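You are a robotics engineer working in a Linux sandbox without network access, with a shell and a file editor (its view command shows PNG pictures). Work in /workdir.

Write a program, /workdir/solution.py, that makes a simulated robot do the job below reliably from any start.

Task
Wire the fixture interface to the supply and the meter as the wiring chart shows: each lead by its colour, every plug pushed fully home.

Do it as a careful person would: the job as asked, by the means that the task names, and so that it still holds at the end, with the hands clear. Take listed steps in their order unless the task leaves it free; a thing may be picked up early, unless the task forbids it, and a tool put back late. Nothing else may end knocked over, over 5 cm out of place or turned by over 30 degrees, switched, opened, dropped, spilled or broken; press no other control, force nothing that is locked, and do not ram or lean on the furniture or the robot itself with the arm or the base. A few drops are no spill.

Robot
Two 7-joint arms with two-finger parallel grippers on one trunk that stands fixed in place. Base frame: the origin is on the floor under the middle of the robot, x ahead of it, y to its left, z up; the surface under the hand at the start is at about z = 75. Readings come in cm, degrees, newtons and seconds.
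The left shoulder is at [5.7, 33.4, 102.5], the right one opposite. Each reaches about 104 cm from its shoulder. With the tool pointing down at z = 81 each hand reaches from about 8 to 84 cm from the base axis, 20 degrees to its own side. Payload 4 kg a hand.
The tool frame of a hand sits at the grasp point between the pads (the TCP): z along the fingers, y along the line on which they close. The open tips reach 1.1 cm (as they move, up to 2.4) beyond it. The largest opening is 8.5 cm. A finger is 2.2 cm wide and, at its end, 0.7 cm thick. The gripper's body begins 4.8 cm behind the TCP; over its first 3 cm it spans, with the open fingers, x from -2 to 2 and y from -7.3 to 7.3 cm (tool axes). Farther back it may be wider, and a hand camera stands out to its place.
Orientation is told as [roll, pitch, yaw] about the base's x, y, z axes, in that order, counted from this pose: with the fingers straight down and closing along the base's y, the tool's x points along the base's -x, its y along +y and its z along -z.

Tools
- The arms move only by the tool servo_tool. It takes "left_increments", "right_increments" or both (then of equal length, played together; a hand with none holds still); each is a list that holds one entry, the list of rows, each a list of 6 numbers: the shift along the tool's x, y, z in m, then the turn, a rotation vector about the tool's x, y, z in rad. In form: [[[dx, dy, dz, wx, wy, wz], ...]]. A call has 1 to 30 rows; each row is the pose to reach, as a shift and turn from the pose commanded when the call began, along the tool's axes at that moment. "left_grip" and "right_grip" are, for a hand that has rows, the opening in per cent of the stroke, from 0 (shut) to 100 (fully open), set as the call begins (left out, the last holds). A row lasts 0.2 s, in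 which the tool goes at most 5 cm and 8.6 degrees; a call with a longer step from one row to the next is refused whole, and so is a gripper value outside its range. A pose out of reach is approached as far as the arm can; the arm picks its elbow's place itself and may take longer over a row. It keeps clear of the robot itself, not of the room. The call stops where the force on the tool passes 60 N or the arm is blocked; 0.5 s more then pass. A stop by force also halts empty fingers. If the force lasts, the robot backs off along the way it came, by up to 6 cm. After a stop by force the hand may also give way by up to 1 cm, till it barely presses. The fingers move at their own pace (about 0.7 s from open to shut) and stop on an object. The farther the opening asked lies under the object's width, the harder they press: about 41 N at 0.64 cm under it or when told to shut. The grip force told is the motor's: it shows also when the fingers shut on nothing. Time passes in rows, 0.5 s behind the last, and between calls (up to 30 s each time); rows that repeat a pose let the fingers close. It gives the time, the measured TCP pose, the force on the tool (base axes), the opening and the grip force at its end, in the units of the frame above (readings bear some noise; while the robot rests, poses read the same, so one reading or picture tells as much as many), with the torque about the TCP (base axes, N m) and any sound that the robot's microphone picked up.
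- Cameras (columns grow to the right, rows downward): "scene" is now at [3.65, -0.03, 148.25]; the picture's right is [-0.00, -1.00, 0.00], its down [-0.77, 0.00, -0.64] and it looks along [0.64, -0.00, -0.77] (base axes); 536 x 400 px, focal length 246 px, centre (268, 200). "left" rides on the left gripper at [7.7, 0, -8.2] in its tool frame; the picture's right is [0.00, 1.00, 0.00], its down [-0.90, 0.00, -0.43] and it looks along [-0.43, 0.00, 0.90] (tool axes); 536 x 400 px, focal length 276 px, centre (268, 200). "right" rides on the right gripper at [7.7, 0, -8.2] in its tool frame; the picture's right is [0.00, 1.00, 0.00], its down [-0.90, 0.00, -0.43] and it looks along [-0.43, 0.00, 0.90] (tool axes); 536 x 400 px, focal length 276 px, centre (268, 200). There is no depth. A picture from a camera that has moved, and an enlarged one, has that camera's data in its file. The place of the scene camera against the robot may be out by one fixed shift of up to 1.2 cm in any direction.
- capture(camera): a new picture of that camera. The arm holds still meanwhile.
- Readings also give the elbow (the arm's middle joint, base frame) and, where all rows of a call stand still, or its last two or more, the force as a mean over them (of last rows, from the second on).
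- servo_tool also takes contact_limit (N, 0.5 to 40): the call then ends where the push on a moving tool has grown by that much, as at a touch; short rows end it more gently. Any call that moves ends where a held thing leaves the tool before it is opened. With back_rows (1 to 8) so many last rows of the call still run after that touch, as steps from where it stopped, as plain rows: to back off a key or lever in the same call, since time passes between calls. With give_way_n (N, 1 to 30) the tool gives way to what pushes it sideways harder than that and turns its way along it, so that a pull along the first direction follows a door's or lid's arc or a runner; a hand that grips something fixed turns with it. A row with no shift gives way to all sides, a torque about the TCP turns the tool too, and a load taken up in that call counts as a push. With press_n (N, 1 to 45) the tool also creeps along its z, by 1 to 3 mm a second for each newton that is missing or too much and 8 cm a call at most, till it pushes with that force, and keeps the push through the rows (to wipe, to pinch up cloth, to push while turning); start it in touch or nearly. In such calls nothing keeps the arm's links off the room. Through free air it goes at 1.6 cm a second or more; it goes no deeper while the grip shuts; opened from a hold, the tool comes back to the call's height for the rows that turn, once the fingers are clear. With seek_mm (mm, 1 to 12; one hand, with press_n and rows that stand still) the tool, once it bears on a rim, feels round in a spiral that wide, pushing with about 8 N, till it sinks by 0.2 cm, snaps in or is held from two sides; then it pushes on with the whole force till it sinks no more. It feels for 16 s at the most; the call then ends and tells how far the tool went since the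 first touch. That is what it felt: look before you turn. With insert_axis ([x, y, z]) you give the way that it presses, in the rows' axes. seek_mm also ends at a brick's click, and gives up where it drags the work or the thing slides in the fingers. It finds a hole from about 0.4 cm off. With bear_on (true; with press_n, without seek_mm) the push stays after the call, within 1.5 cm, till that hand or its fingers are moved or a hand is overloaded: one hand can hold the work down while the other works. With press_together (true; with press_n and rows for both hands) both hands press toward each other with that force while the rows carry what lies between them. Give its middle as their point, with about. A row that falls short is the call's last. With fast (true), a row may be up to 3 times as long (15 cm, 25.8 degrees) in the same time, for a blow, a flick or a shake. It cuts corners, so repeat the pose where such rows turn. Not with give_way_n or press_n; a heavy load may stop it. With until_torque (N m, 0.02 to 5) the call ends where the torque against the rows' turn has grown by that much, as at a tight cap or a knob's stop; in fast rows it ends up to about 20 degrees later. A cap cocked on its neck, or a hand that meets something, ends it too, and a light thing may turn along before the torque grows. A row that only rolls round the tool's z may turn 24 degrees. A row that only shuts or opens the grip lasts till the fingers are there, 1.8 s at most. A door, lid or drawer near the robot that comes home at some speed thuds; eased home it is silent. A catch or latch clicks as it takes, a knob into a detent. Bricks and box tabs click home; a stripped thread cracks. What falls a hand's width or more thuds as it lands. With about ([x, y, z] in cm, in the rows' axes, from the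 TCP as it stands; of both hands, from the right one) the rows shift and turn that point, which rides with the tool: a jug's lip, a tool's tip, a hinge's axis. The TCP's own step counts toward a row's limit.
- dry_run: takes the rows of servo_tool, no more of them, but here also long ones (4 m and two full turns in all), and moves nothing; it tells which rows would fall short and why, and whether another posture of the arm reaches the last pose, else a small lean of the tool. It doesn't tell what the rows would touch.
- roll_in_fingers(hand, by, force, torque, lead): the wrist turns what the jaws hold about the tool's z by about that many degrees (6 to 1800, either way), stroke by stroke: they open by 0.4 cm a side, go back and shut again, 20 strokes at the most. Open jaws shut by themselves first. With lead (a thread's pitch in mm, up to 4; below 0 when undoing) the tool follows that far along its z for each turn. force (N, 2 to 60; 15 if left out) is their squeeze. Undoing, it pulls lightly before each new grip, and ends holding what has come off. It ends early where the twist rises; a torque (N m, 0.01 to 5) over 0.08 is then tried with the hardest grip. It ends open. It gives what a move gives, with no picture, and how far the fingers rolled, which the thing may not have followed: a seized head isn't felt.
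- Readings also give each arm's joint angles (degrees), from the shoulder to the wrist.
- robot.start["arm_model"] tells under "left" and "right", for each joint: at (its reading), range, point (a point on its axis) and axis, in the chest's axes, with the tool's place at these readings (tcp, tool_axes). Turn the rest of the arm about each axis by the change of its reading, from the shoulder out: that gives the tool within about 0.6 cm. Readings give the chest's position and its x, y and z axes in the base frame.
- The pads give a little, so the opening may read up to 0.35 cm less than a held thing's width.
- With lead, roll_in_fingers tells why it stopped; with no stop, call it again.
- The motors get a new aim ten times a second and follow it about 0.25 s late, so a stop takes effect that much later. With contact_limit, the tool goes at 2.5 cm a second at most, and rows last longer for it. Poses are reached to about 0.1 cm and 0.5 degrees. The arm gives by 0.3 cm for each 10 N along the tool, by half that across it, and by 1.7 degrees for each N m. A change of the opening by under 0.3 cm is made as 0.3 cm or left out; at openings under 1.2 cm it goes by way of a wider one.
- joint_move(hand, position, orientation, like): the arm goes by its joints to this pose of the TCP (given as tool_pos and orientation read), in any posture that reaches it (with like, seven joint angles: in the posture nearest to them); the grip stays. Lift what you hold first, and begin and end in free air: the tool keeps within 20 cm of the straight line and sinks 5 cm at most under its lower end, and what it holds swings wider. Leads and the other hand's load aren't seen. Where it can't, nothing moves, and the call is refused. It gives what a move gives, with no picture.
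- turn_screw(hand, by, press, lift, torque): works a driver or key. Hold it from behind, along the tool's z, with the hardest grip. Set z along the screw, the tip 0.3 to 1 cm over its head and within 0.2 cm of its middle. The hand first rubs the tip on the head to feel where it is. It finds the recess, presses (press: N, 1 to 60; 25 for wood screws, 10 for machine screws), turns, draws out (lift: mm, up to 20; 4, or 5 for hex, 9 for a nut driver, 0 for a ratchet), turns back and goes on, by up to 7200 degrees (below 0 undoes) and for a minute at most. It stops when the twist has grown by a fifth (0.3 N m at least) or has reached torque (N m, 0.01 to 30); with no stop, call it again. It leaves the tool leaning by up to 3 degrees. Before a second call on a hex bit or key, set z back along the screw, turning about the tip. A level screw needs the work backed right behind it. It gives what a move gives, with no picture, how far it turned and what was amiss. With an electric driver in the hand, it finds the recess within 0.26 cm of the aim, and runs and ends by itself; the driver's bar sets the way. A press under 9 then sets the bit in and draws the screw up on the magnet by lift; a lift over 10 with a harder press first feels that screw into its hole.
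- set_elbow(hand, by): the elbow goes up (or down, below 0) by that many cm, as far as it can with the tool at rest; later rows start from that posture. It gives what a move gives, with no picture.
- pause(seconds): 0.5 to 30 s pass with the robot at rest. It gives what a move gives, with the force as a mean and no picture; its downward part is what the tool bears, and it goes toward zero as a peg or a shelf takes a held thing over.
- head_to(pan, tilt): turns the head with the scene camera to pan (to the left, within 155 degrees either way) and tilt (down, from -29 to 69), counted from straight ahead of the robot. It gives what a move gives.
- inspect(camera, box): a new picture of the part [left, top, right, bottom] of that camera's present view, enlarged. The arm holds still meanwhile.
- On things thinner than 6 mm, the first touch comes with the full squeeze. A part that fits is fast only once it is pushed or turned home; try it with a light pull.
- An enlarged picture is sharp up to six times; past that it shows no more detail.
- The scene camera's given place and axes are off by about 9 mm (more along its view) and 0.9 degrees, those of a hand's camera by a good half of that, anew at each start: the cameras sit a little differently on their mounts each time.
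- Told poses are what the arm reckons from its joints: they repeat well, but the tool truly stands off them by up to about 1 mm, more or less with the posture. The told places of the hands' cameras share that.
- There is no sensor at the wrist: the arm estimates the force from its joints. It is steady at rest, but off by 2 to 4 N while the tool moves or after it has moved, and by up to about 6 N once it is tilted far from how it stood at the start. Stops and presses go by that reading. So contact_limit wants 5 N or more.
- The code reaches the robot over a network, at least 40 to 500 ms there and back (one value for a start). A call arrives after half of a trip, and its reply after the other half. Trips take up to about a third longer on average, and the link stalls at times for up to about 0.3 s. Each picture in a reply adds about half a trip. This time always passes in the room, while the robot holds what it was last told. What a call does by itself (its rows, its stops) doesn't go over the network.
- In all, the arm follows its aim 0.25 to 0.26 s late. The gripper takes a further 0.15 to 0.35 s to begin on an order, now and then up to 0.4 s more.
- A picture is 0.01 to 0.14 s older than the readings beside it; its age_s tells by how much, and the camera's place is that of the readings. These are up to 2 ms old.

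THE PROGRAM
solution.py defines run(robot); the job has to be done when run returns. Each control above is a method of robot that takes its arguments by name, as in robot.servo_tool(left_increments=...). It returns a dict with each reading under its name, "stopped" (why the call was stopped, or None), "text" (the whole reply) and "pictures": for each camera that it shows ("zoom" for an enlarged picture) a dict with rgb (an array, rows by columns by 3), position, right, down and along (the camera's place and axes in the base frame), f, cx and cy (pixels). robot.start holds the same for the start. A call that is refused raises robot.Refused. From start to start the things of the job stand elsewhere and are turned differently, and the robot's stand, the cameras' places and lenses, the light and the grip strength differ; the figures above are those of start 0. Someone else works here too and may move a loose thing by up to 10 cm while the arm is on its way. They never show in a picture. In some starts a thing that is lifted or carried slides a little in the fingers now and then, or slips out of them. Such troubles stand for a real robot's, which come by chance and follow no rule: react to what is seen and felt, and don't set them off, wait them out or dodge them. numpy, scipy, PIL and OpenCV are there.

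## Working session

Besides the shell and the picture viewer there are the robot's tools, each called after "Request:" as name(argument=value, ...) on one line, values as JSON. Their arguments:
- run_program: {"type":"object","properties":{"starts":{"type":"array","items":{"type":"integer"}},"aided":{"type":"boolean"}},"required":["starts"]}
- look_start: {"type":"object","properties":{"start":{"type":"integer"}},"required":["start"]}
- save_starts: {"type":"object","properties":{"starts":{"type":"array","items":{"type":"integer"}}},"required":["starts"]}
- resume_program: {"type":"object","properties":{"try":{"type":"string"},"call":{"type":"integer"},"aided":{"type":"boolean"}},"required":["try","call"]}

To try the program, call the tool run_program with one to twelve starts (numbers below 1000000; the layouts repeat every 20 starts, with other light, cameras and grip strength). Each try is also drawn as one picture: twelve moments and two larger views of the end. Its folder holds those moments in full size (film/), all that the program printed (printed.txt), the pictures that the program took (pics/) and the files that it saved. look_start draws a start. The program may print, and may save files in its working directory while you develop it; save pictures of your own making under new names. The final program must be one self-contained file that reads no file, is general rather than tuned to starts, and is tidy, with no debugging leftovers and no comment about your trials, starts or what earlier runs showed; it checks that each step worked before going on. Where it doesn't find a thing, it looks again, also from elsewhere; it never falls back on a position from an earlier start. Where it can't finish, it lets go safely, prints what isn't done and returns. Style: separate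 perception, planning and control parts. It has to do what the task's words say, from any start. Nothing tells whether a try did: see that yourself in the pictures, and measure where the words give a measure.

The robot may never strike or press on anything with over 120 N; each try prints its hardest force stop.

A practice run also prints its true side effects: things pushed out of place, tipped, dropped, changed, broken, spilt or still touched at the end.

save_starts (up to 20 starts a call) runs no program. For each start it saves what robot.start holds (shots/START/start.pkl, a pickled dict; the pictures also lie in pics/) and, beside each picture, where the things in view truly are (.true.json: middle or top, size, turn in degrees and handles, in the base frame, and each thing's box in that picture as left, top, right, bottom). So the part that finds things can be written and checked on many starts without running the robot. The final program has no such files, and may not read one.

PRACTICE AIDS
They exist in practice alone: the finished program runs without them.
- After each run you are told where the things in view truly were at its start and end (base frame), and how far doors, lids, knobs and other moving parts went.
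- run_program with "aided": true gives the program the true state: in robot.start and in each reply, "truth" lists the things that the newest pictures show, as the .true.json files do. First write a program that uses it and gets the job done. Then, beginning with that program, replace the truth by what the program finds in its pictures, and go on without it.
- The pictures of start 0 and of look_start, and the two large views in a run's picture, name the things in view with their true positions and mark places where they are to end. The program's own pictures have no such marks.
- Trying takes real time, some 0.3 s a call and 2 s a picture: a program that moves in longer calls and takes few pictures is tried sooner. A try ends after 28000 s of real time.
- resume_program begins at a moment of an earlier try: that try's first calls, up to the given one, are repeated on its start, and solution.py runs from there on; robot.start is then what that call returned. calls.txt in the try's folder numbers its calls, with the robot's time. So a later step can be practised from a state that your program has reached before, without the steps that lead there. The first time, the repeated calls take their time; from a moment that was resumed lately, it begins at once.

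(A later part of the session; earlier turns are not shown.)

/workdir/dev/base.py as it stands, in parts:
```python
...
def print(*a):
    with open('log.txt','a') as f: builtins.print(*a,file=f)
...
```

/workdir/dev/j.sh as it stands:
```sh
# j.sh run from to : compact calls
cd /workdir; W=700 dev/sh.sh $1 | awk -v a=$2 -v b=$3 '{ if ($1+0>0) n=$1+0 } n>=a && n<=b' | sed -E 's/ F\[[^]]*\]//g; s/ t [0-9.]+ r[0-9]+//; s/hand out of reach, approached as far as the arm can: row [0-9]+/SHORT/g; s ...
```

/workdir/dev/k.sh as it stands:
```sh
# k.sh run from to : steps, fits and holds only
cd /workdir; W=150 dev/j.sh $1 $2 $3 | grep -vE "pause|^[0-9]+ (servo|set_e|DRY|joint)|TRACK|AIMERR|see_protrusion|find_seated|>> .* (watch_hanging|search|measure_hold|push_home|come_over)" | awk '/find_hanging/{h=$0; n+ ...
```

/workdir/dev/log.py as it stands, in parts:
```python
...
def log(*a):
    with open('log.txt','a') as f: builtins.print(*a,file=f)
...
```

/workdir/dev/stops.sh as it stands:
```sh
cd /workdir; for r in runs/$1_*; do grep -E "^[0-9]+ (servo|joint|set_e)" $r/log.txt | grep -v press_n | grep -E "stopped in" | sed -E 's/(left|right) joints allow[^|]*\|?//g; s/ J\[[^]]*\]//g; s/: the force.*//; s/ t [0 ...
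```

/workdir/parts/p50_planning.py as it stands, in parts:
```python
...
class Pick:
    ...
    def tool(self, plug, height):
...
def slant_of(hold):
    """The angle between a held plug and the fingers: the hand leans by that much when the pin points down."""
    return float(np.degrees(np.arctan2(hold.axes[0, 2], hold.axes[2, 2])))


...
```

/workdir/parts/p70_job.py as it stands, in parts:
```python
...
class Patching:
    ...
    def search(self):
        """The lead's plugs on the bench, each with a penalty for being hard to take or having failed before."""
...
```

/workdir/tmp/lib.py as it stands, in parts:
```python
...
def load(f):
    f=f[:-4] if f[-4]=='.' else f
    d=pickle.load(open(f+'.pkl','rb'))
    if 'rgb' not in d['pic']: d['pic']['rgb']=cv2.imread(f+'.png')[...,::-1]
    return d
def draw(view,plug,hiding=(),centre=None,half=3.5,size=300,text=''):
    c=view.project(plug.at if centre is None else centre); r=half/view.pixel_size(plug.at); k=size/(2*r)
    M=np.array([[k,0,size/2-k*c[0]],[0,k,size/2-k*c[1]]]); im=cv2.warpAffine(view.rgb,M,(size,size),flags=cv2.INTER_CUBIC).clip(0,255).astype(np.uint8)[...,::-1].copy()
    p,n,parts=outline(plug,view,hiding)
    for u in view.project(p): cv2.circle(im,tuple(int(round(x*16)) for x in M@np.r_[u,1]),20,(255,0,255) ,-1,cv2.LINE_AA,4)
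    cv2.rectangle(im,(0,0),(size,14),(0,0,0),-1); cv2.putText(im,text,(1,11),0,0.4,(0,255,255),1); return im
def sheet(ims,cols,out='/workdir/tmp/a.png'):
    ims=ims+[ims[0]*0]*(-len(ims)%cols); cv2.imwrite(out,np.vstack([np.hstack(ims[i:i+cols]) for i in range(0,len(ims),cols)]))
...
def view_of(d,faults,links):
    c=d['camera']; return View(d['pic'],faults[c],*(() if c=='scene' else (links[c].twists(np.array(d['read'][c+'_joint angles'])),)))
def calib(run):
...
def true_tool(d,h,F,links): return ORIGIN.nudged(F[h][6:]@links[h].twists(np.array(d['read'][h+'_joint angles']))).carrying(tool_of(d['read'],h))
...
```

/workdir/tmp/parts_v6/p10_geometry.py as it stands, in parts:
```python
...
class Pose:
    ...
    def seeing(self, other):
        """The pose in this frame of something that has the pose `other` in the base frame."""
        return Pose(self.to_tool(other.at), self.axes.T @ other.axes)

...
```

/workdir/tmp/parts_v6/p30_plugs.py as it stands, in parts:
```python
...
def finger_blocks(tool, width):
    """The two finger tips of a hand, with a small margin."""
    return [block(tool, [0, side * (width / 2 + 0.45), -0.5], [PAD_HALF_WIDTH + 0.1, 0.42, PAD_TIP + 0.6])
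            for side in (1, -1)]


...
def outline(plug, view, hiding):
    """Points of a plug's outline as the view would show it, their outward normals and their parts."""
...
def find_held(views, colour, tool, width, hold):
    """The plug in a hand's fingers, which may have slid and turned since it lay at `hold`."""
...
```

```bash
cd /workdir && for s in 74 75 76 78 90; do echo "-- $s"; grep -B12 -E "ready False" runs/049_start$s/log.txt | grep -E "HOLD|find_held" | cut -c1-140; done; grep -E "TRACK|AIMERR|SURVEY|press_n" runs/049_start74/log.txt | sed -E "s/\{'press_n[^}]*\}//; s/(left|right) joints allow[^|]*\|?//g; s/ J\[[^]]*\]//g; s/stopped in.*//; s/false.*//" | tail -19 | cut -c1-230
```

```text
-- 74
   HOLD right [-0.1   0.05  2.13] slant 38.1 w 1.28 ready True
   FIT find_held red q0.92 [55.54 27.52 95.22] tilt 1.2 az 88  cpu 0.6
   HOLD left [-0.86 -0.06  2.69] slant 38.6 w 1.32 ready False
   FIT find_held white q0.80 [ 55.41 -29.38  95.24] tilt 2.8 az -91  cpu 0.7
   HOLD right [-0.69  0.02  2.37] slant 37.4 w 1.28 ready True
   FIT find_held white q0.76 [ 48.17 -22.54  95.38] tilt 6.1 az 178  cpu 0.6
   HOLD left [0.67 0.1  0.94] slant 39.1 w 1.28 ready False
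-- 75
   HOLD left [-0.03 -0.01  2.08] slant 40.5 w 1.27 ready True
   FIT find_held green q0.97 [ 54.08 -24.38  95.2 ] tilt 1.6 az -90  cpu 0.6
   HOLD right [-0.78  0.04  2.63] slant 42.5 w 1.27 ready False
-- 76
   HOLD right [-0.69 -0.05  2.69] slant 43.8 w 1.33 ready False
   HOLD left [-0.07 -0.05  2.13] slant 38.2 w 1.33 ready True
   FIT find_held green q0.92 [ 54.19 -24.44  95.3 ] tilt 0.3 az -93  cpu 0.7
   HOLD right [-0.82 -0.04  2.65] slant 43.8 w 1.33 ready False
-- 78
   HOLD left [-0.71 -0.01  2.76] slant 43.9 w 1.36 ready False
   HOLD right [-0.04 -0.02  2.09] slant 38.1 w 1.32 ready True
   FIT find_held orange q0.93 [55.6  27.58 95.16] tilt 1.4 az 94  cpu 0.7
   HOLD left [-0.7   0.07  2.72] slant 44.7 w 1.32 ready False
-- 90
   HOLD left [-1.19 -0.03  2.96] slant 37.9 w 1.27 ready False
   HOLD right [-0.    0.07  2.05] slant 39.6 w 1.27 ready True
   FIT find_held red q0.93 [55.51 30.63 95.24] tilt 2.1 az 89  cpu 0.6
   HOLD left [-1.17 -0.03  2.96] slant 35.8 w 1.27 ready False
   TRACK meter same 2/3 [ 0.03 -0.01] min 0.95 
   TRACK interface same 5/5 [0.06 0.01] min 0.93 
   AIMERR [ 0.07  0.02 -0.01] [ 0.05 -0.03  0.02]
376 servo t 693.3 r615  L [48.16,-2.67,82.8] [-0.5,-38.3,0.4] F[-2.0,-2.9,-1.3] w1.28/33  the left tool went since the first touch: [-0.06, 0.02, -0.97] | heard: snap | 
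377 servo t 697.2 r622  R [59.08,-11.87,82.52] [-0.5,-45.9,91.7] F[-1.8,1.7,2.2] w1.32/33  the right tool went since the first touch: [-0.02, -0.03, -0.99] | heard: snap | 
   TRACK meter same 2/2 [ 0.02 -0.02] min 0.95 
   TRACK interface same 3/4 [0.04 0.  ] min 0.91 
   AIMERR [ 0.   -0.04  0.02] [-0.05 -0.01 -0.01]
426 servo t 805.3 r735  L [49.6,-16.71,84.1] [0.6,-44.9,-0.3] F[-2.6,2.9,3.7] w1.28/33  the left tool went since the first touch: [0.68, -0.16, -0.01]
   TRACK meter same 2/2 [0.01 0.01] min 0.96 
   TRACK interface same 4/4 [0.07 0.01] min 0.94 
   AIMERR [-0.01 -0.07  0.07] [ 0.02 -0.06  0.01]
466 servo t 877.9 r831  L [48.1,-16.22,82.75] [-1.0,-38.4,0.7] F[-1.7,-2.0,-0.7] w1.32/33  the left tool went since the first touch: [-0.03, 0.36, -1.4] | heard: snap | 
467 servo t 887.4 r849  R [59.16,-14.8,82.64] [-0.5,-37.4,91.9] F[1.5,0.2,0.3] w1.28/32  the right tool went since the first touch: [-0.26, 0.2, -1.4] | heard: snap | 
   TRACK meter same 1/1 [ 0.06 -0.06] min 0.97 
   TRACK interface same 3/3 [ 0.06 -0.  ] min 0.93 
   AIMERR [-0.01  0.04  0.02] [0.03 0.01 0.01]
515 servo t 978.5 r937  L [48.1,-6.07,82.9] [-0.5,-38.3,0.4] F[-1.5,-1.5,-1.7] w1.28/33  the left tool went since the first touch: [-0.03, 0.03, -0.97] | heard: snap | 
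516 servo t 982.4 r943  R [59.24,-18.47,82.75] [-0.5,-39.8,91.8] F[-1.0,1.4,0.5] w1.28/33  the right tool went since the first touch: [-0.02, -0.05, -1.0] | heard: snap | 
```

```bash
cd /workdir && W=200 dev/k.sh runs/049_start74 395 470 | grep -v -E "^[0-9]+ PIC" | cut -c1-150; cat > tmp/t36.py <<'E'
exec(open('/workdir/tmp/lib.py').read()); import re
def held_sheet(run,colour,size=260):
    rows,F,links=calib(run); ims=[]; P=sorted(glob.glob(f'{run}/*_{colour}_measurehold_*.pkl'))
    for a,b in zip(P[::2],P[1::2]):
        da,db=load(a),load(b); h=db['camera']; tool=true_tool(db,h,F,links); w=db['read'][h+'_width']; hold=Pose(*db['extra']['holds'][h])
        vs=[view_of(da,F,links),view_of(db,F,links)]; s=find_held(vs,colour,tool,w,hold); H=tool.seeing(s.pose)
        for v in vs: ims.append(draw(v,s.pose,finger_blocks(tool,w),half=3.2,size=size,text='%s %s q%.2f sl%.0f %s'%(os.path.basename(a)[:3],h[0],s.quality,slant_of(H),H.at)))
    return ims
if __name__=='__main__': sheet(held_sheet('/workdir/runs/049_start74','white',380),4)
E
python tmp/t36.py
```

```text
   FIT find_hanging white q0.98 [ 51.66 -26.53  85.7 ] tilt 2.1 az 7  x3
   FIT fit_hanging white q0.93 [ 51.55 -26.46  85.82] tilt 3.3 az 7 
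   HOLD left [-0.04 -0.02  2.13] slant 38.3 w 1.28 ready True
   FIT find_held white q0.80 [ 55.73 -29.44  95.3 ] tilt 0.6 az -86 
   HOLD right [-0.63 -0.05  2.33] slant 38.0 w 1.32 ready True
   FIT find_held white q0.74 [ 47.6  -22.16  95.56] tilt 6.7 az 180 
   HOLD left [0.5  0.2  1.27] slant 44.6 w 1.28 ready True
>> white plug_in
SETBACK push_home the pin didn't find its socket
SETBACK plug_in the pin didn't find its socket
>> white regroup
   FIT find_held white q0.80 [ 55.41 -29.38  95.24] tilt 2.8 az -91 
   HOLD right [-0.69  0.02  2.37] slant 37.4 w 1.28 ready True
   FIT find_held white q0.76 [ 48.17 -22.54  95.38] tilt 6.1 az 178 
   HOLD left [0.67 0.1  0.94] slant 39.1 w 1.28 ready False
>> white let_hang left
>> white catch left
>> white hoist right 
   FIT find_hanging white q0.96 [ 52.15 -27.05  85.78] tilt 17.0 az -6  x3
   FIT fit_hanging white q0.95 [ 51.93 -26.96  86.08] tilt 17.3 az -10 
   HOLD left [-0.06 -0.04  2.09] slant 38.2 w 1.28 ready True
   FIT find_held white q0.84 [ 55.5  -29.49  95.24] tilt 4.0 az -92 
   HOLD right [-0.68  0.06  2.34] slant 36.9 w 1.28 ready True
   FIT find_held white q0.81 [ 48.38 -22.33  95.15] tilt 3.2 az 179 
   HOLD left [-0.02  0.09  2.03] slant 37.8 w 1.28 ready True
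>> white plug_in
   PROUD left 0.09
   PROUD right 0.14
```

View /workdir/tmp/a.png

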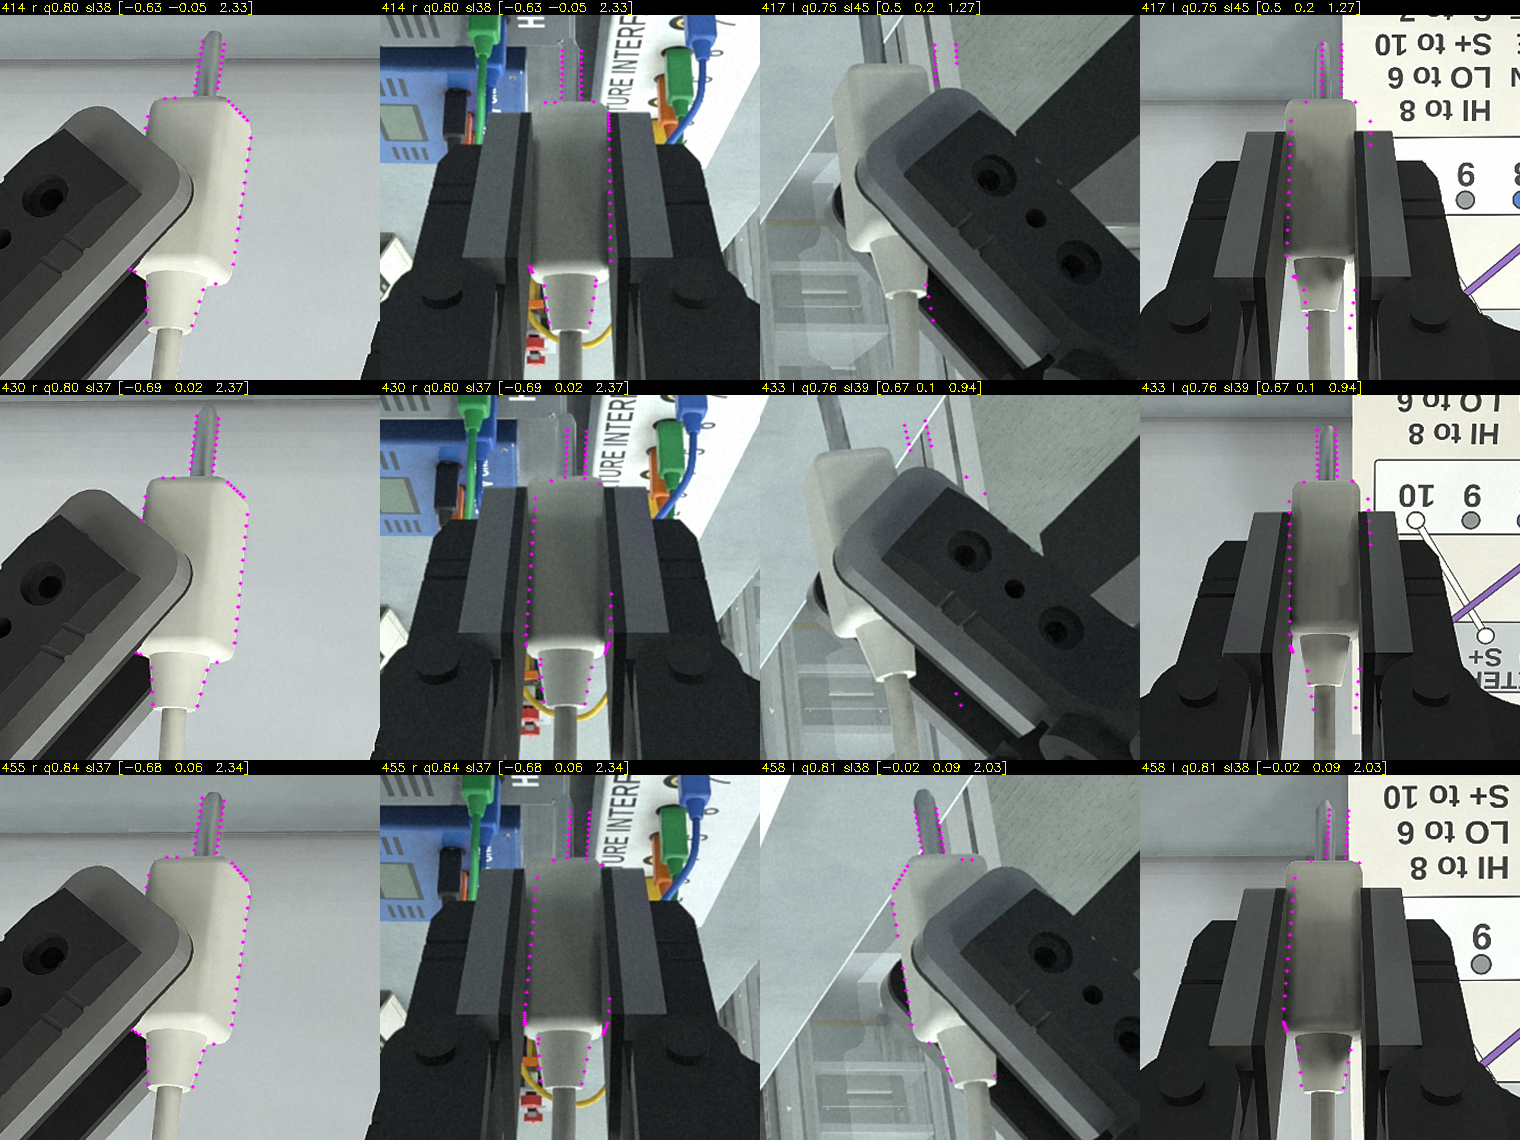

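```bash
cd /workdir && cat > tmp/t37.py <<'E'
import glob,re,numpy as np,sys
from scipy.spatial.transform import Rotation
np.set_printoptions(suppress=True,precision=3,linewidth=200)
D=[]
for run in sorted(sum((glob.glob(f'/workdir/runs/{r}_*') for r in sys.argv[1:]),[])):
    for l in open(run+'/log.txt'):
        if l.startswith('>>'): col=l.split()[1]
        m=re.search(r"'about': (\[[^]]*\]).* ([LR]) (\[[^]]*\]) (\[[^]]*\]) F.*first touch: (\[[^]]*\])",l)
        if m:
            a=eval(m[1]); R=Rotation.from_euler('xyz',eval(m[4]),degrees=True).as_matrix()*[-1,1,-1]; d=np.array(eval(m[5])); y=R[:,1]; f=np.cross(y,[0,0,1])
            D.append((col=='white',a[1],d@y,d@f,d[2],'snap' in l,col=='black'))
D=np.array(D,float)
for name,S in(('white',D[D[:,0]==1]),('black',D[D[:,6]==1]),('other',D[D[:,0]+D[:,6]==0])):
    print(name,len(S),'tip y sd %.3f'%S[:,1].std(),'seek y sd %.3f, f sd %.3f'%(S[:,2].std(),S[:,3].std()),'slope,corr',np.polyfit(S[:,1],S[:,2],1)[0].round(2),np.corrcoef(S[:,1],S[:,2])[0,1].round(2),'nosnap',(S[:,5]==0).sum())
print(D[(np.abs(D[:,1])>.13)|(np.hypot(D[:,2],D[:,3])>.15)|(D[:,5]==0)][:,:6])
E
python tmp/t37.py 042 048 049
```

```text
white 73 tip y sd 0.062 seek y sd 0.062, f sd 0.093 slope,corr 0.44 0.44 nosnap 2
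black 72 tip y sd 0.051 seek y sd 0.053, f sd 0.031 slope,corr 0.55 0.52 nosnap 0
other 432 tip y sd 0.049 seek y sd 0.042, f sd 0.029 slope,corr 0.08 0.09 nosnap 4
[[ 0.    -0.055  0.084 -0.153 -0.82   0.   ]
 [ 0.    -0.204 -0.371 -0.11  -1.4    1.   ]
 [ 0.     0.149  0.052 -0.02  -1.03   1.   ]
 [ 0.     0.055 -0.133 -0.09  -1.32   1.   ]
 [ 1.    -0.002  0.156 -0.09  -1.32   1.   ]
 [ 1.    -0.     0.052 -0.17  -1.06   1.   ]
 [ 0.     0.135  0.048 -0.02  -0.97   1.   ]
 [ 0.     0.051  0.037 -0.346 -0.78   0.   ]
 [ 0.     0.003  0.047 -0.033 -0.54   0.   ]
 [ 0.    -0.067  0.136 -0.094 -1.33   1.   ]
 [ 0.    -0.151 -0.026 -0.01  -0.94   1.   ]
 [ 0.    -0.009  0.153 -0.099 -1.33   1.   ]
 [ 1.     0.225 -0.162  0.68  -0.01   0.   ]
 [ 1.     0.242  0.379 -0.03  -1.4    1.   ]
 [ 1.     0.253  0.264  0.207 -1.4    1.   ]
 [ 0.     0.142  0.08  -0.18  -0.99   1.   ]
 [ 0.    -0.131 -0.097 -0.049 -1.27   1.   ]
 [ 0.    -0.133 -0.135 -0.05  -1.29   1.   ]
 [ 0.    -0.036 -0.121 -0.119 -0.94   0.   ]
 [ 0.    -0.074 -0.155 -0.1   -1.35   1.   ]
 [ 1.     0.072  0.123 -0.123 -0.78   0.   ]
 [ 0.    -0.06  -0.184  0.022 -1.37   1.   ]
 [ 0.     0.063  0.126 -0.09  -1.29   1.   ]]
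```

```bash
cd /workdir && cat > tmp/t38.py <<'E'
exec(open('/workdir/tmp/lib.py').read()); import re
def cases(runs,colours):
    for run in runs:
        rows,F,links=calib(run)
        for colour in colours:
            P=sorted(glob.glob(f'{run}/*_{colour}_measurehold_*.pkl'))
            for a,b in zip(P[::2],P[1::2]):
                da,db=load(a),load(b); h=db['camera']; tool=true_tool(db,h,F,links); w=db['read'][h+'_width']; hold=Pose(*db['extra']['holds'][h])
                yield run[-2:]+'/'+os.path.basename(a)[:3]+colour[:3]+h[0],[view_of(da,F,links),view_of(db,F,links)],colour,tool,w,hold
if __name__=='__main__':
    o=[]
    for name,vs,colour,tool,w,hold in cases(sorted(glob.glob('/workdir/runs/049_*'))[2:8],('white','red')):
        s=find_held(vs,colour,tool,w,hold); H=tool.seeing(s.pose)
        o.append('%s q%.2f n%s x%.1f'%(name,s.quality,[len(outline(s.pose,v,finger_blocks(tool,w))[0]) for v in vs],H.at[0]))
    print('; '.join(o))
E
python tmp/t38.py
```

```text
72/373whir q0.85 n[51, 52] x-0.7; 72/376whil q0.80 n[40, 54] x0.0; 72/173redl q0.88 n[49, 60] x-0.4; 72/176redr q0.93 n[42, 46] x-0.0; 73/379whir q0.85 n[48, 64] x-0.5; 73/382whil q0.85 n[44, 54] x-0.0; 73/177redl q0.87 n[50, 64] x-0.5; 73/180redr q0.91 n[41, 46] x0.0; 74/414whir q0.80 n[50, 52] x-0.6; 74/417whil q0.75 n[15, 49] x0.5; 74/430whir q0.80 n[52, 54] x-0.7; 74/433whil q0.76 n[14, 51] x0.7; 74/455whir q0.84 n[52, 55] x-0.7; 74/458whil q0.81 n[39, 46] x-0.0; 74/185redl q0.92 n[51, 57] x-0.9; 74/210redl q0.94 n[41, 64] x0.0; 74/213redr q0.90 n[42, 44] x-0.0; 75/399whir q0.88 n[50, 51] x-0.7; 75/402whil q0.72 n[41, 59] x0.2; 75/174redl q0.86 n[50, 64] x-0.6; 75/177redr q0.95 n[43, 46] x0.0; 76/424whir q0.88 n[51, 57] x-0.7; 76/427whil q0.91 n[42, 49] x-0.0; 76/184redl q0.94 n[49, 64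] x-0.5; 76/187redr q0.83 n[40, 44] x0.0; 78/405whir q0.82 n[47, 51] x-0.4; 78/408whil q0.79 n[42, 49] x0.0; 78/200redl q0.88 n[48, 47] x-0.5; 78/203redr q0.92 n[40, 57] x-0.1
```

```bash
cd /workdir && cat parts/p30_plugs.py && cat tmp/t38.py
```

```text
# ============================================================================
# Perception: plugs. A plug's frame sits in the middle of its body, z along the pin.
# ============================================================================

def likeness(rgb, colour, grey):
    """How much each pixel looks like a lead of this colour (0 to 1), in a picture that shows the bench as `grey`."""
    hue, saturation, value = np.moveaxis(cv2.cvtColor(rgb.astype(np.float32) / 255, cv2.COLOR_RGB2HSV), -1, 0)
    light = grey.max() / 255
    if colour == "black":
        return ramp(value / light, 0.72, 0.5) * ramp(saturation * value, 0.17, 0.1)
    if colour == "white":
        lit = ramp(value, min(1.02 * light, 0.8), min(1.2 * light, 0.92))
        warmth = rgb[..., 0] / (rgb[..., 2] + 0.1) * grey[2] / grey[0]
        shaded = ramp(warmth, 1.04, 1.09) * ramp(value / light, 0.65, 0.85)
        return np.maximum(lit, shaded) * ramp(saturation, 0.26, 0.17)
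    middle, spread = HUES[colour]
    return ramp(np.abs(wrap(hue - middle)), 1.4 * spread, 0.8 * spread) * ramp(saturation, 0.2, 0.36) \
        * ramp(value, 0.06, 0.12)


def bench_grey(view):
    """The colour of the bench, or of what else is plain and grey in a picture."""
    pixels = view.rgb[::4, ::4].reshape(-1, 3)
    plain = pixels[(pixels.max(1) > 84) & (pixels.min(1) > 0.75 * pixels.max(1))]
    return np.median(plain, axis=0) if plain.size else np.full(3, 140.0)


def changes(view, before, point):
    """How surely each pixel shows a thing near `point` that has come or gone since an earlier view; shadows aside."""
    per_cm = 1 / view.pixel_size(point)
    earlier = before.sample(view.on_plane(np.stack(np.meshgrid(*map(np.arange, view.size)), axis=-1), point))
    gain = np.median((view.rgb + 1) / (earlier + 1), axis=(0, 1))
    change = cv2.GaussianBlur(view.rgb - np.minimum(earlier * gain, 255), (0, 0), 0.04 * per_cm)
    broad = cv2.medianBlur(np.clip(change + 128.5, 0, 255).astype(np.uint8), 2 * int(2.5 * per_cm) + 1) - 128.0
    size = np.linalg.norm(change - broad, axis=-1)
    return ramp(size, 2 * np.median(size) + 2, 3 * np.median(size) + 8).astype(np.float32)


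def find_blobs(view, match, point, most):
    """Pixels of the patches in a picture of matches that are about as large as a plug at `point`."""
    scale = min(1.0, 8 * view.pixel_size(point))
    match = cv2.resize(match, None, fx=scale, fy=scale, interpolation=cv2.INTER_AREA)
    per_cm = scale / view.pixel_size(point)
    score = cv2.GaussianBlur(match, (0, 0), 0.5 * per_cm) - cv2.GaussianBlur(match, (0, 0), 2.0 * per_cm)
    peaks = np.argwhere((score == ndimage.maximum_filter(score, int(2 * per_cm))) & (score > 0.3))
    return (peaks[np.argsort(-score[tuple(peaks.T)])[:most], ::-1] + 0.5) / scale - 0.5


@dataclass
class Block:
    pose: Pose
    half: np.ndarray

    def hides(self, eye, points, beyond=False):
        """Which lines of sight to the points cross the block on their way (with `beyond`: anywhere)."""
        start = self.pose.to_tool(eye)
        way = self.pose.to_tool(points) - start
        way = np.where(np.abs(way) < 1e-9, 1e-9, way)
        one, other = (-self.half - start) / way, (self.half - start) / way
        enters, leaves = np.minimum(one, other).max(-1), np.maximum(one, other).min(-1)
        return (enters < leaves) & (beyond | (enters < 1))

    def distance(self, points):
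        return np.linalg.norm(np.maximum(np.abs(self.pose.to_tool(points)) - self.half, 0), axis=-1)


def block(pose, middle, half):
    return Block(pose.nudged([*middle, 0, 0, 0]), np.asarray(half, float))


def finger_blocks(tool, width):
    """The two finger tips of a hand, with a small margin."""
    return [block(tool, [0, side * (width / 2 + 0.45), -0.5], [PAD_HALF_WIDTH + 0.1, 0.42, PAD_TIP + 0.6])
            for side in (1, -1)]


def outline_samples():
    """Balls whose rims can lie on a plug's outline: centre, the line they sit on, their side, radius, part."""
    inner = np.array([BODY_WIDTH, BODY_WIDTH, BODY_LENGTH]) / 2 - BODY_ROUNDING
    x, y, z = axes = np.eye(3)
    samples = []
    for along, first, second in ((0, 1, 2), (1, 2, 0), (2, 0, 1)):
        for a, b, share in product((1, -1), (1, -1), np.linspace(-0.9, 0.9, 12 if along == 2 else 6)):
            sides = a * axes[first], b * axes[second]
            samples.append(((sides[0] + sides[1] + share * axes[along]) * inner, axes[along], sides,
                            BODY_ROUNDING, BODY))
    for side in (x, -x):
        for share in np.linspace(0.2, 0.85, 4):
            samples.append((-z * (BODY_LENGTH / 2 + share * BOOT_LENGTH), z, (side, side),
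                            np.interp(share, [0, 1], BOOT_RADII), BOOT))
        for share in np.linspace(0.2, 0.85, 9):
            samples.append((z * (BODY_LENGTH / 2 + share * PIN_LENGTH), z, (side, side), PIN_RADIUS, PIN))
    return [np.array(column) for column in zip(*samples)]


BODY, BOOT, PIN = range(3)
OUTLINE = outline_samples()


def outline(plug, view, hiding):
    """Points of a plug's outline as the view would show it, their outward normals and their parts."""
    centres, lines, sides, radii, parts = OUTLINE
    normals = unit(np.cross(lines, centres - plug.to_tool(view.at)))
    facing = np.einsum("kij,kj->ki", sides, normals)
    outward = np.where(facing[:, 0] >= 0, 1.0, -1.0)
    normals = (normals * outward[:, None]) @ plug.axes.T
    points = plug.to_base(centres) + normals * radii[:, None]
    body = block(plug, [0, 0, 0], np.array([BODY_WIDTH, BODY_WIDTH, BODY_LENGTH]) / 2)
    ends = [block(plug, [0, 0, TIP[2] / 2], [0.26, 0.26, TIP[2] / 2]), block(plug, [0, 0, -2], [0.4, 0.4, 1])]
    merged = np.where(parts == BODY, np.any([end.hides(view.at, points, True) for end in ends], axis=0),
                      body.hides(view.at, points, True))
    seen = (facing[:, 1] * outward >= 0) & ~merged & view.shows(points)
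    for obstacle in hiding:
        seen &= ~obstacle.hides(view.at, points)
    return points[seen], normals[seen], parts[seen]


def find_edges(view, colour, grey, points, normals, parts, reach):
    """For each outline point: how far out along its normal the plug's edge lies, and how clear it is."""
    step = max(0.02, 0.5 * view.pixel_size(points[0]))
    count = int(np.ceil(2 * reach / step))
    offsets = np.arange(-count - 4, count + 5) * step
    lines = points[:, None] + normals[:, None] * offsets[:, None]
    strip = view.sample(lines)
    match = likeness(strip, colour, grey)
    shaded = match if colour in HUES else np.maximum(match, 0.6 * ramp(np.ptp(strip, axis=-1), 45, 25))
    if view.changed is not None:
        shaded = ramp(shaded, 0, 0.6) * view.sample(lines, view.changed)
        match = 1.25 * ramp(shaded, 0, 0.6) * view.sample(lines + 0.15 * normals[:, None], view.changed)
    inside, outside = (shaded[:, :-8] + shaded[:, 1:-7]) / 2, (match[:, 8:] + match[:, 7:-1]) / 2
    roots = ndimage.gaussian_filter1d(np.sqrt(strip + 8), 0.8, axis=1)
    jump = roots[:, 5:-3] - roots[:, 3:-5]
    change = np.hypot(np.linalg.norm(jump, axis=-1), (colour == "white") * 1.5 * (jump[..., 0] - jump[..., 2]))
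    clear = change ** 2 / (change ** 2 + 0.8) * np.where(parts[:, None] == PIN, 0.5, inside * (1 - 0.7 * outside))
    offsets = offsets[4:-4]
    favour = clear * change ** 0.5 * np.exp(-0.5 * (offsets / reach) ** 2)
    best, rows = np.clip(favour.argmax(1), 1, len(offsets) - 2), np.arange(len(points))
    near = best[:, None] + [-1, 0, 1]
    weights = favour[rows[:, None], near] ** 2 + 1e-12
    return (weights * offsets[near]).sum(1) / weights.sum(1), clear[rows, best]


@dataclass
class Sighting:
    """A plug's pose, and the share of its outline that the pictures bear out."""
    pose: Pose
    quality: float


def fit_plug(views, colour, guess, spread, hiding=(), start=None, reaches=(0.4, 0.3, 0.2, 0.15, 0.1, 0.07)):
    """Fits a plug's outline to the views. `spread` tells how far (cm, degrees; plug's axes) the guess may be off."""
    spread = np.r_[spread[:3], np.radians(spread[3:]), np.full(3 * len(views), VIEW_DISAGREEMENT)]
    greys = [bench_grey(view) for view in views]
    state = np.r_[np.zeros(6) if start is None else start, np.zeros(3 * len(views))]
    quality = 0.0
    for reach in reaches:
        plug = guess.nudged(state[:6])
        slopes, misses, clears = [], [], []
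        for k, view in enumerate(views):
            points, normals, parts = outline(plug.shifted(state[6 + 3 * k:9 + 3 * k]), view, hiding)
            if len(points):
                miss, clear = find_edges(view, colour, greys[k], points, normals, parts, reach)
                slope = np.zeros((len(points), len(state)))
                slope[:, :3], slope[:, 3:6] = normals @ guess.axes, np.cross(points - plug.at, normals) @ plug.axes
                slope[:, 6 + 3 * k:9 + 3 * k] = normals
                slopes.append(slope), misses.append(miss), clears.append(clear)
        if not slopes:
            return Sighting(plug, 0.0)
        slope, miss, clear = np.vstack(slopes), np.concatenate(misses), np.concatenate(clears)
        step = np.zeros(len(state))
        for tolerance in (reach, reach / 2, reach / 3):
            weights = clear / (1 + ((miss - slope @ step) / tolerance) ** 2) / EDGE_NOISE ** 2
            step = np.linalg.solve(slope.T @ (slope * weights[:, None]) + np.diag(spread ** -2),
                                   slope.T @ (weights * miss) - state / spread ** 2)
        state = state + step
        tolerance = max(0.045, max(view.pixel_size(plug.at) for view in views))
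        quality = float(np.mean(ramp(clear, 0.05, 0.3) * np.exp(-0.5 * ((miss - slope @ step) / tolerance) ** 2)))
    plug = guess.nudged(state[:6])
    shown = max(view.shows(plug.to_base(OUTLINE[0])).mean() for view in views)
    return Sighting(plug, quality * float(ramp(shown, 0.5, 0.9)))


def best_of(sightings):
    return max(sightings, key=lambda sighting: sighting.quality, default=Sighting(None, 0.0))


def stands_out(view, colour, plug):
    """How far a lying plug is borne out by its surroundings: filled with its colour, set off, and on a cord."""
    along, across = plug.axes[:, 2], plug.axes[:, 1]
    body = plane_grid(plug.at, (1.0, 0.3), 0.1, along, across)
    beside = np.vstack([plane_grid(plug.at + across * side * 1.6, (1.6, 0.2), 0.2, along, across) for side in (1, -1)])
    fan = np.array([level(azimuth_of(-along) + turn) for turn in range(-50, 51, 2)])
    cord = plug.to_base([0, 0, -BODY_LENGTH / 2 - BOOT_LENGTH]) + np.linspace(0.4, 1.4, 4)[:, None, None] * fan
    if not view.shows(beside).all():
        return 0.0
    body, beside, cord = (likeness(view.sample(points), colour, bench_grey(view)) for points in (body, beside, cord))
    return float(ramp(body.mean(), 0.2, 0.6) * ramp(beside.mean(), 0.5, 0.2) * ramp(cord.max(1).mean(), 0.0, 0.4))


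def find_lying(view, colour, height):
    """The plugs of this colour that lie on a level surface in the view, the clearest first."""
    found, match = [], likeness(view.rgb, colour, bench_grey(view))
    for pixel in find_blobs(view, match, view.on_plane(view.size / 2, UP * height), 14):
        point = view.on_plane(pixel, UP * (height + BODY_WIDTH / 2))
        fits = [fit_plug([view], colour, Pose(point, axes_from(level(azimuth), UP)), LYING_SPREAD)
                for azimuth in range(0, 360, 30)]
        found.append(best_of(Sighting(fit.pose, fit.quality * stands_out(view, colour, fit.pose)) for fit in fits))
    return sorted(found, key=lambda sighting: -sighting.quality)


def find_resting(view, colour, plug, height, hiding):
    """A lying plug seen from near by: flat as expected or, if that fits better, turned round or propped up."""
    def fit(rise, turns, spread):
        at = view.on_plane(view.project(plug.at), UP * (height + BODY_WIDTH / 2 + rise))
        guess = Pose(at, axes_from(plug.axes[:, 2] * [1, 1, 0], UP)).nudged(np.r_[0, 0, 0, np.radians(turns)])
        return fit_plug([view], colour, guess, spread, hiding)

    flat = best_of(fit(0, [turn, 0, 0], LYING_SPREAD) for turn in (0, 180))
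    if flat.quality > 0.85:
        return flat
    propped = best_of(fit(rise, [0, pitch, roll], PROPPED_SPREAD)
                      for rise, pitch, roll in product((0.3, 0.9), (-15, 0, 15), (-20, 0, 20)))
    return propped if propped.quality > flat.quality + 0.1 else flat


def fit_hanging(views, colour, points, hiding=()):
    """A plug that hangs at one of these points: plumb or, if that fits better, askew on a kinked cord."""
    def fit(point, aside, azimuth):
        return fit_plug(views, colour, Pose(point, axes_from(aside - UP, level(azimuth))), HANGING_SPREAD, hiding)

    plumb = best_of(fit(point, 0, azimuth) for point, azimuth in product(points, (0, 30, 60)))
    if plumb.quality > 0.85:
        return plumb
    askew = best_of(fit(point, 0.6 * level(toward), toward + turn)
                    for point, toward, turn in product(points, range(0, 360, 45), (0, 45)))
    return askew if askew.quality > plumb.quality + 0.1 else plumb


def find_hanging(view, before, colour, expected):
    """The plug of this colour that has come to hang near `expected` since an earlier view."""
    view.changed = changes(view, before, expected)
    points = [view.on_plane(pixel, expected + UP * rise)
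              for pixel, rise in product(find_blobs(view, view.changed, expected, 4), (-1, 1.5))]
    return fit_hanging([view], colour, points)


def find_held(views, colour, tool, width, hold):
    """The plug in a hand's fingers, which may have slid and turned since it lay at `hold`."""
    roll = np.arccos(np.clip((width + 0.03 - 2 * BODY_ROUNDING) / (BODY_WIDTH - 2 * BODY_ROUNDING) / 2 ** 0.5, 0, 1))
    roll = np.pi / 4 - roll if width > BODY_WIDTH + 0.1 else 0.0
    flat = tool.carrying(Pose(hold.at * [1, 0, 1], axes_from(hold.axes[:, 2] * [1, 0, 1], [1, 0, 0])))
    fingers = finger_blocks(tool, width)
    rough = best_of(fit_plug(views, colour, flat.nudged([0, 0, 0, 0, 0, sign * roll]), HELD_SPREAD, fingers,
                             np.r_[across, 0, along, 0, np.radians(turn), 0])
                    for sign, across, along, turn in
                    product((1, -1) if roll else (0,), (-0.5, 0, 0.5), (-0.5, 0, 0.5), (-10, 0, 10)))
    return best_of(fit_plug(views, colour, rough.pose, HELD_SPREAD, fingers,
                            np.r_[across, 0, 0, 0, np.radians(turn), 0], (0.1, 0.1, 0.07))
                   for across, turn in product(np.linspace(-0.3, 0.3, 7), (-4, 0, 4)))


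def find_seated(view, colour, socket, heading, hiding=()):
    """The plug that stands in a socket, or on it."""
    home = Pose(socket + UP * BODY_LENGTH / 2, axes_from(-UP, level(heading)))
    return best_of(fit_plug([view], colour, home.nudged([0, 0, 0, 0, 0, np.radians(roll)]), SEATED_SPREAD, hiding,
                            np.r_[0, 0, -proud, 0, 0, 0]) for proud, roll in product((0, 0.6, 1.3), (0, 30, 60)))


def protrusion(plug, socket):
    """How far a plug stands out of its socket, more than one that is home."""
    return float(plug.at[2] - socket[2] - BODY_LENGTH / 2)


def shows_home(view, colour, socket, heading):
    """Whether a view shows a plug of this colour home in a socket, and nothing of the socket's brass."""
    rings, seen = find_rings(view, socket, (2, 2)), find_seated(view, colour, socket, heading)
    return not np.any(cdist(rings[rings[:, 3] > 0.85, :3], [socket]) < 0.5) and seen.quality > SURE - 0.1 \
        and protrusion(seen.pose, socket) < HOME + 0.1


def crowding(view, colour, plug):
    """The share of the room for the fingers, beside a lying plug, that other leads take up."""
    room = plane_grid(plug.at - plug.axes[:, 2] * 0.6 - UP * 0.3, (2.0, 2.3), 0.1, plug.axes[:, 2], plug.axes[:, 1])
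    rgb, grey = view.sample(room), bench_grey(view)
    return float(np.mean(np.max([likeness(rgb, other, grey) for other in COLOURS
                                 if other not in (colour, "black")], axis=0) > 0.7))


exec(open('/workdir/tmp/lib.py').read()); import re
def cases(runs,colours):
    for run in runs:
        rows,F,links=calib(run)
        for colour in colours:
            P=sorted(glob.glob(f'{run}/*_{colour}_measurehold_*.pkl'))
            for a,b in zip(P[::2],P[1::2]):
                da,db=load(a),load(b); h=db['camera']; tool=true_tool(db,h,F,links); w=db['read'][h+'_width']; hold=Pose(*db['extra']['holds'][h])
                yield run[-2:]+'/'+os.path.basename(a)[:3]+colour[:3]+h[0],[view_of(da,F,links),view_of(db,F,links)],colour,tool,w,hold
if __name__=='__main__':
    o=[]
    for name,vs,colour,tool,w,hold in cases(sorted(glob.glob('/workdir/runs/049_*'))[2:8],('white','red')):
        s=find_held(vs,colour,tool,w,hold); H=tool.seeing(s.pose)
        o.append('%s q%.2f n%s x%.1f'%(name,s.quality,[len(outline(s.pose,v,finger_blocks(tool,w))[0]) for v in vs],H.at[0]))
    print('; '.join(o))
```

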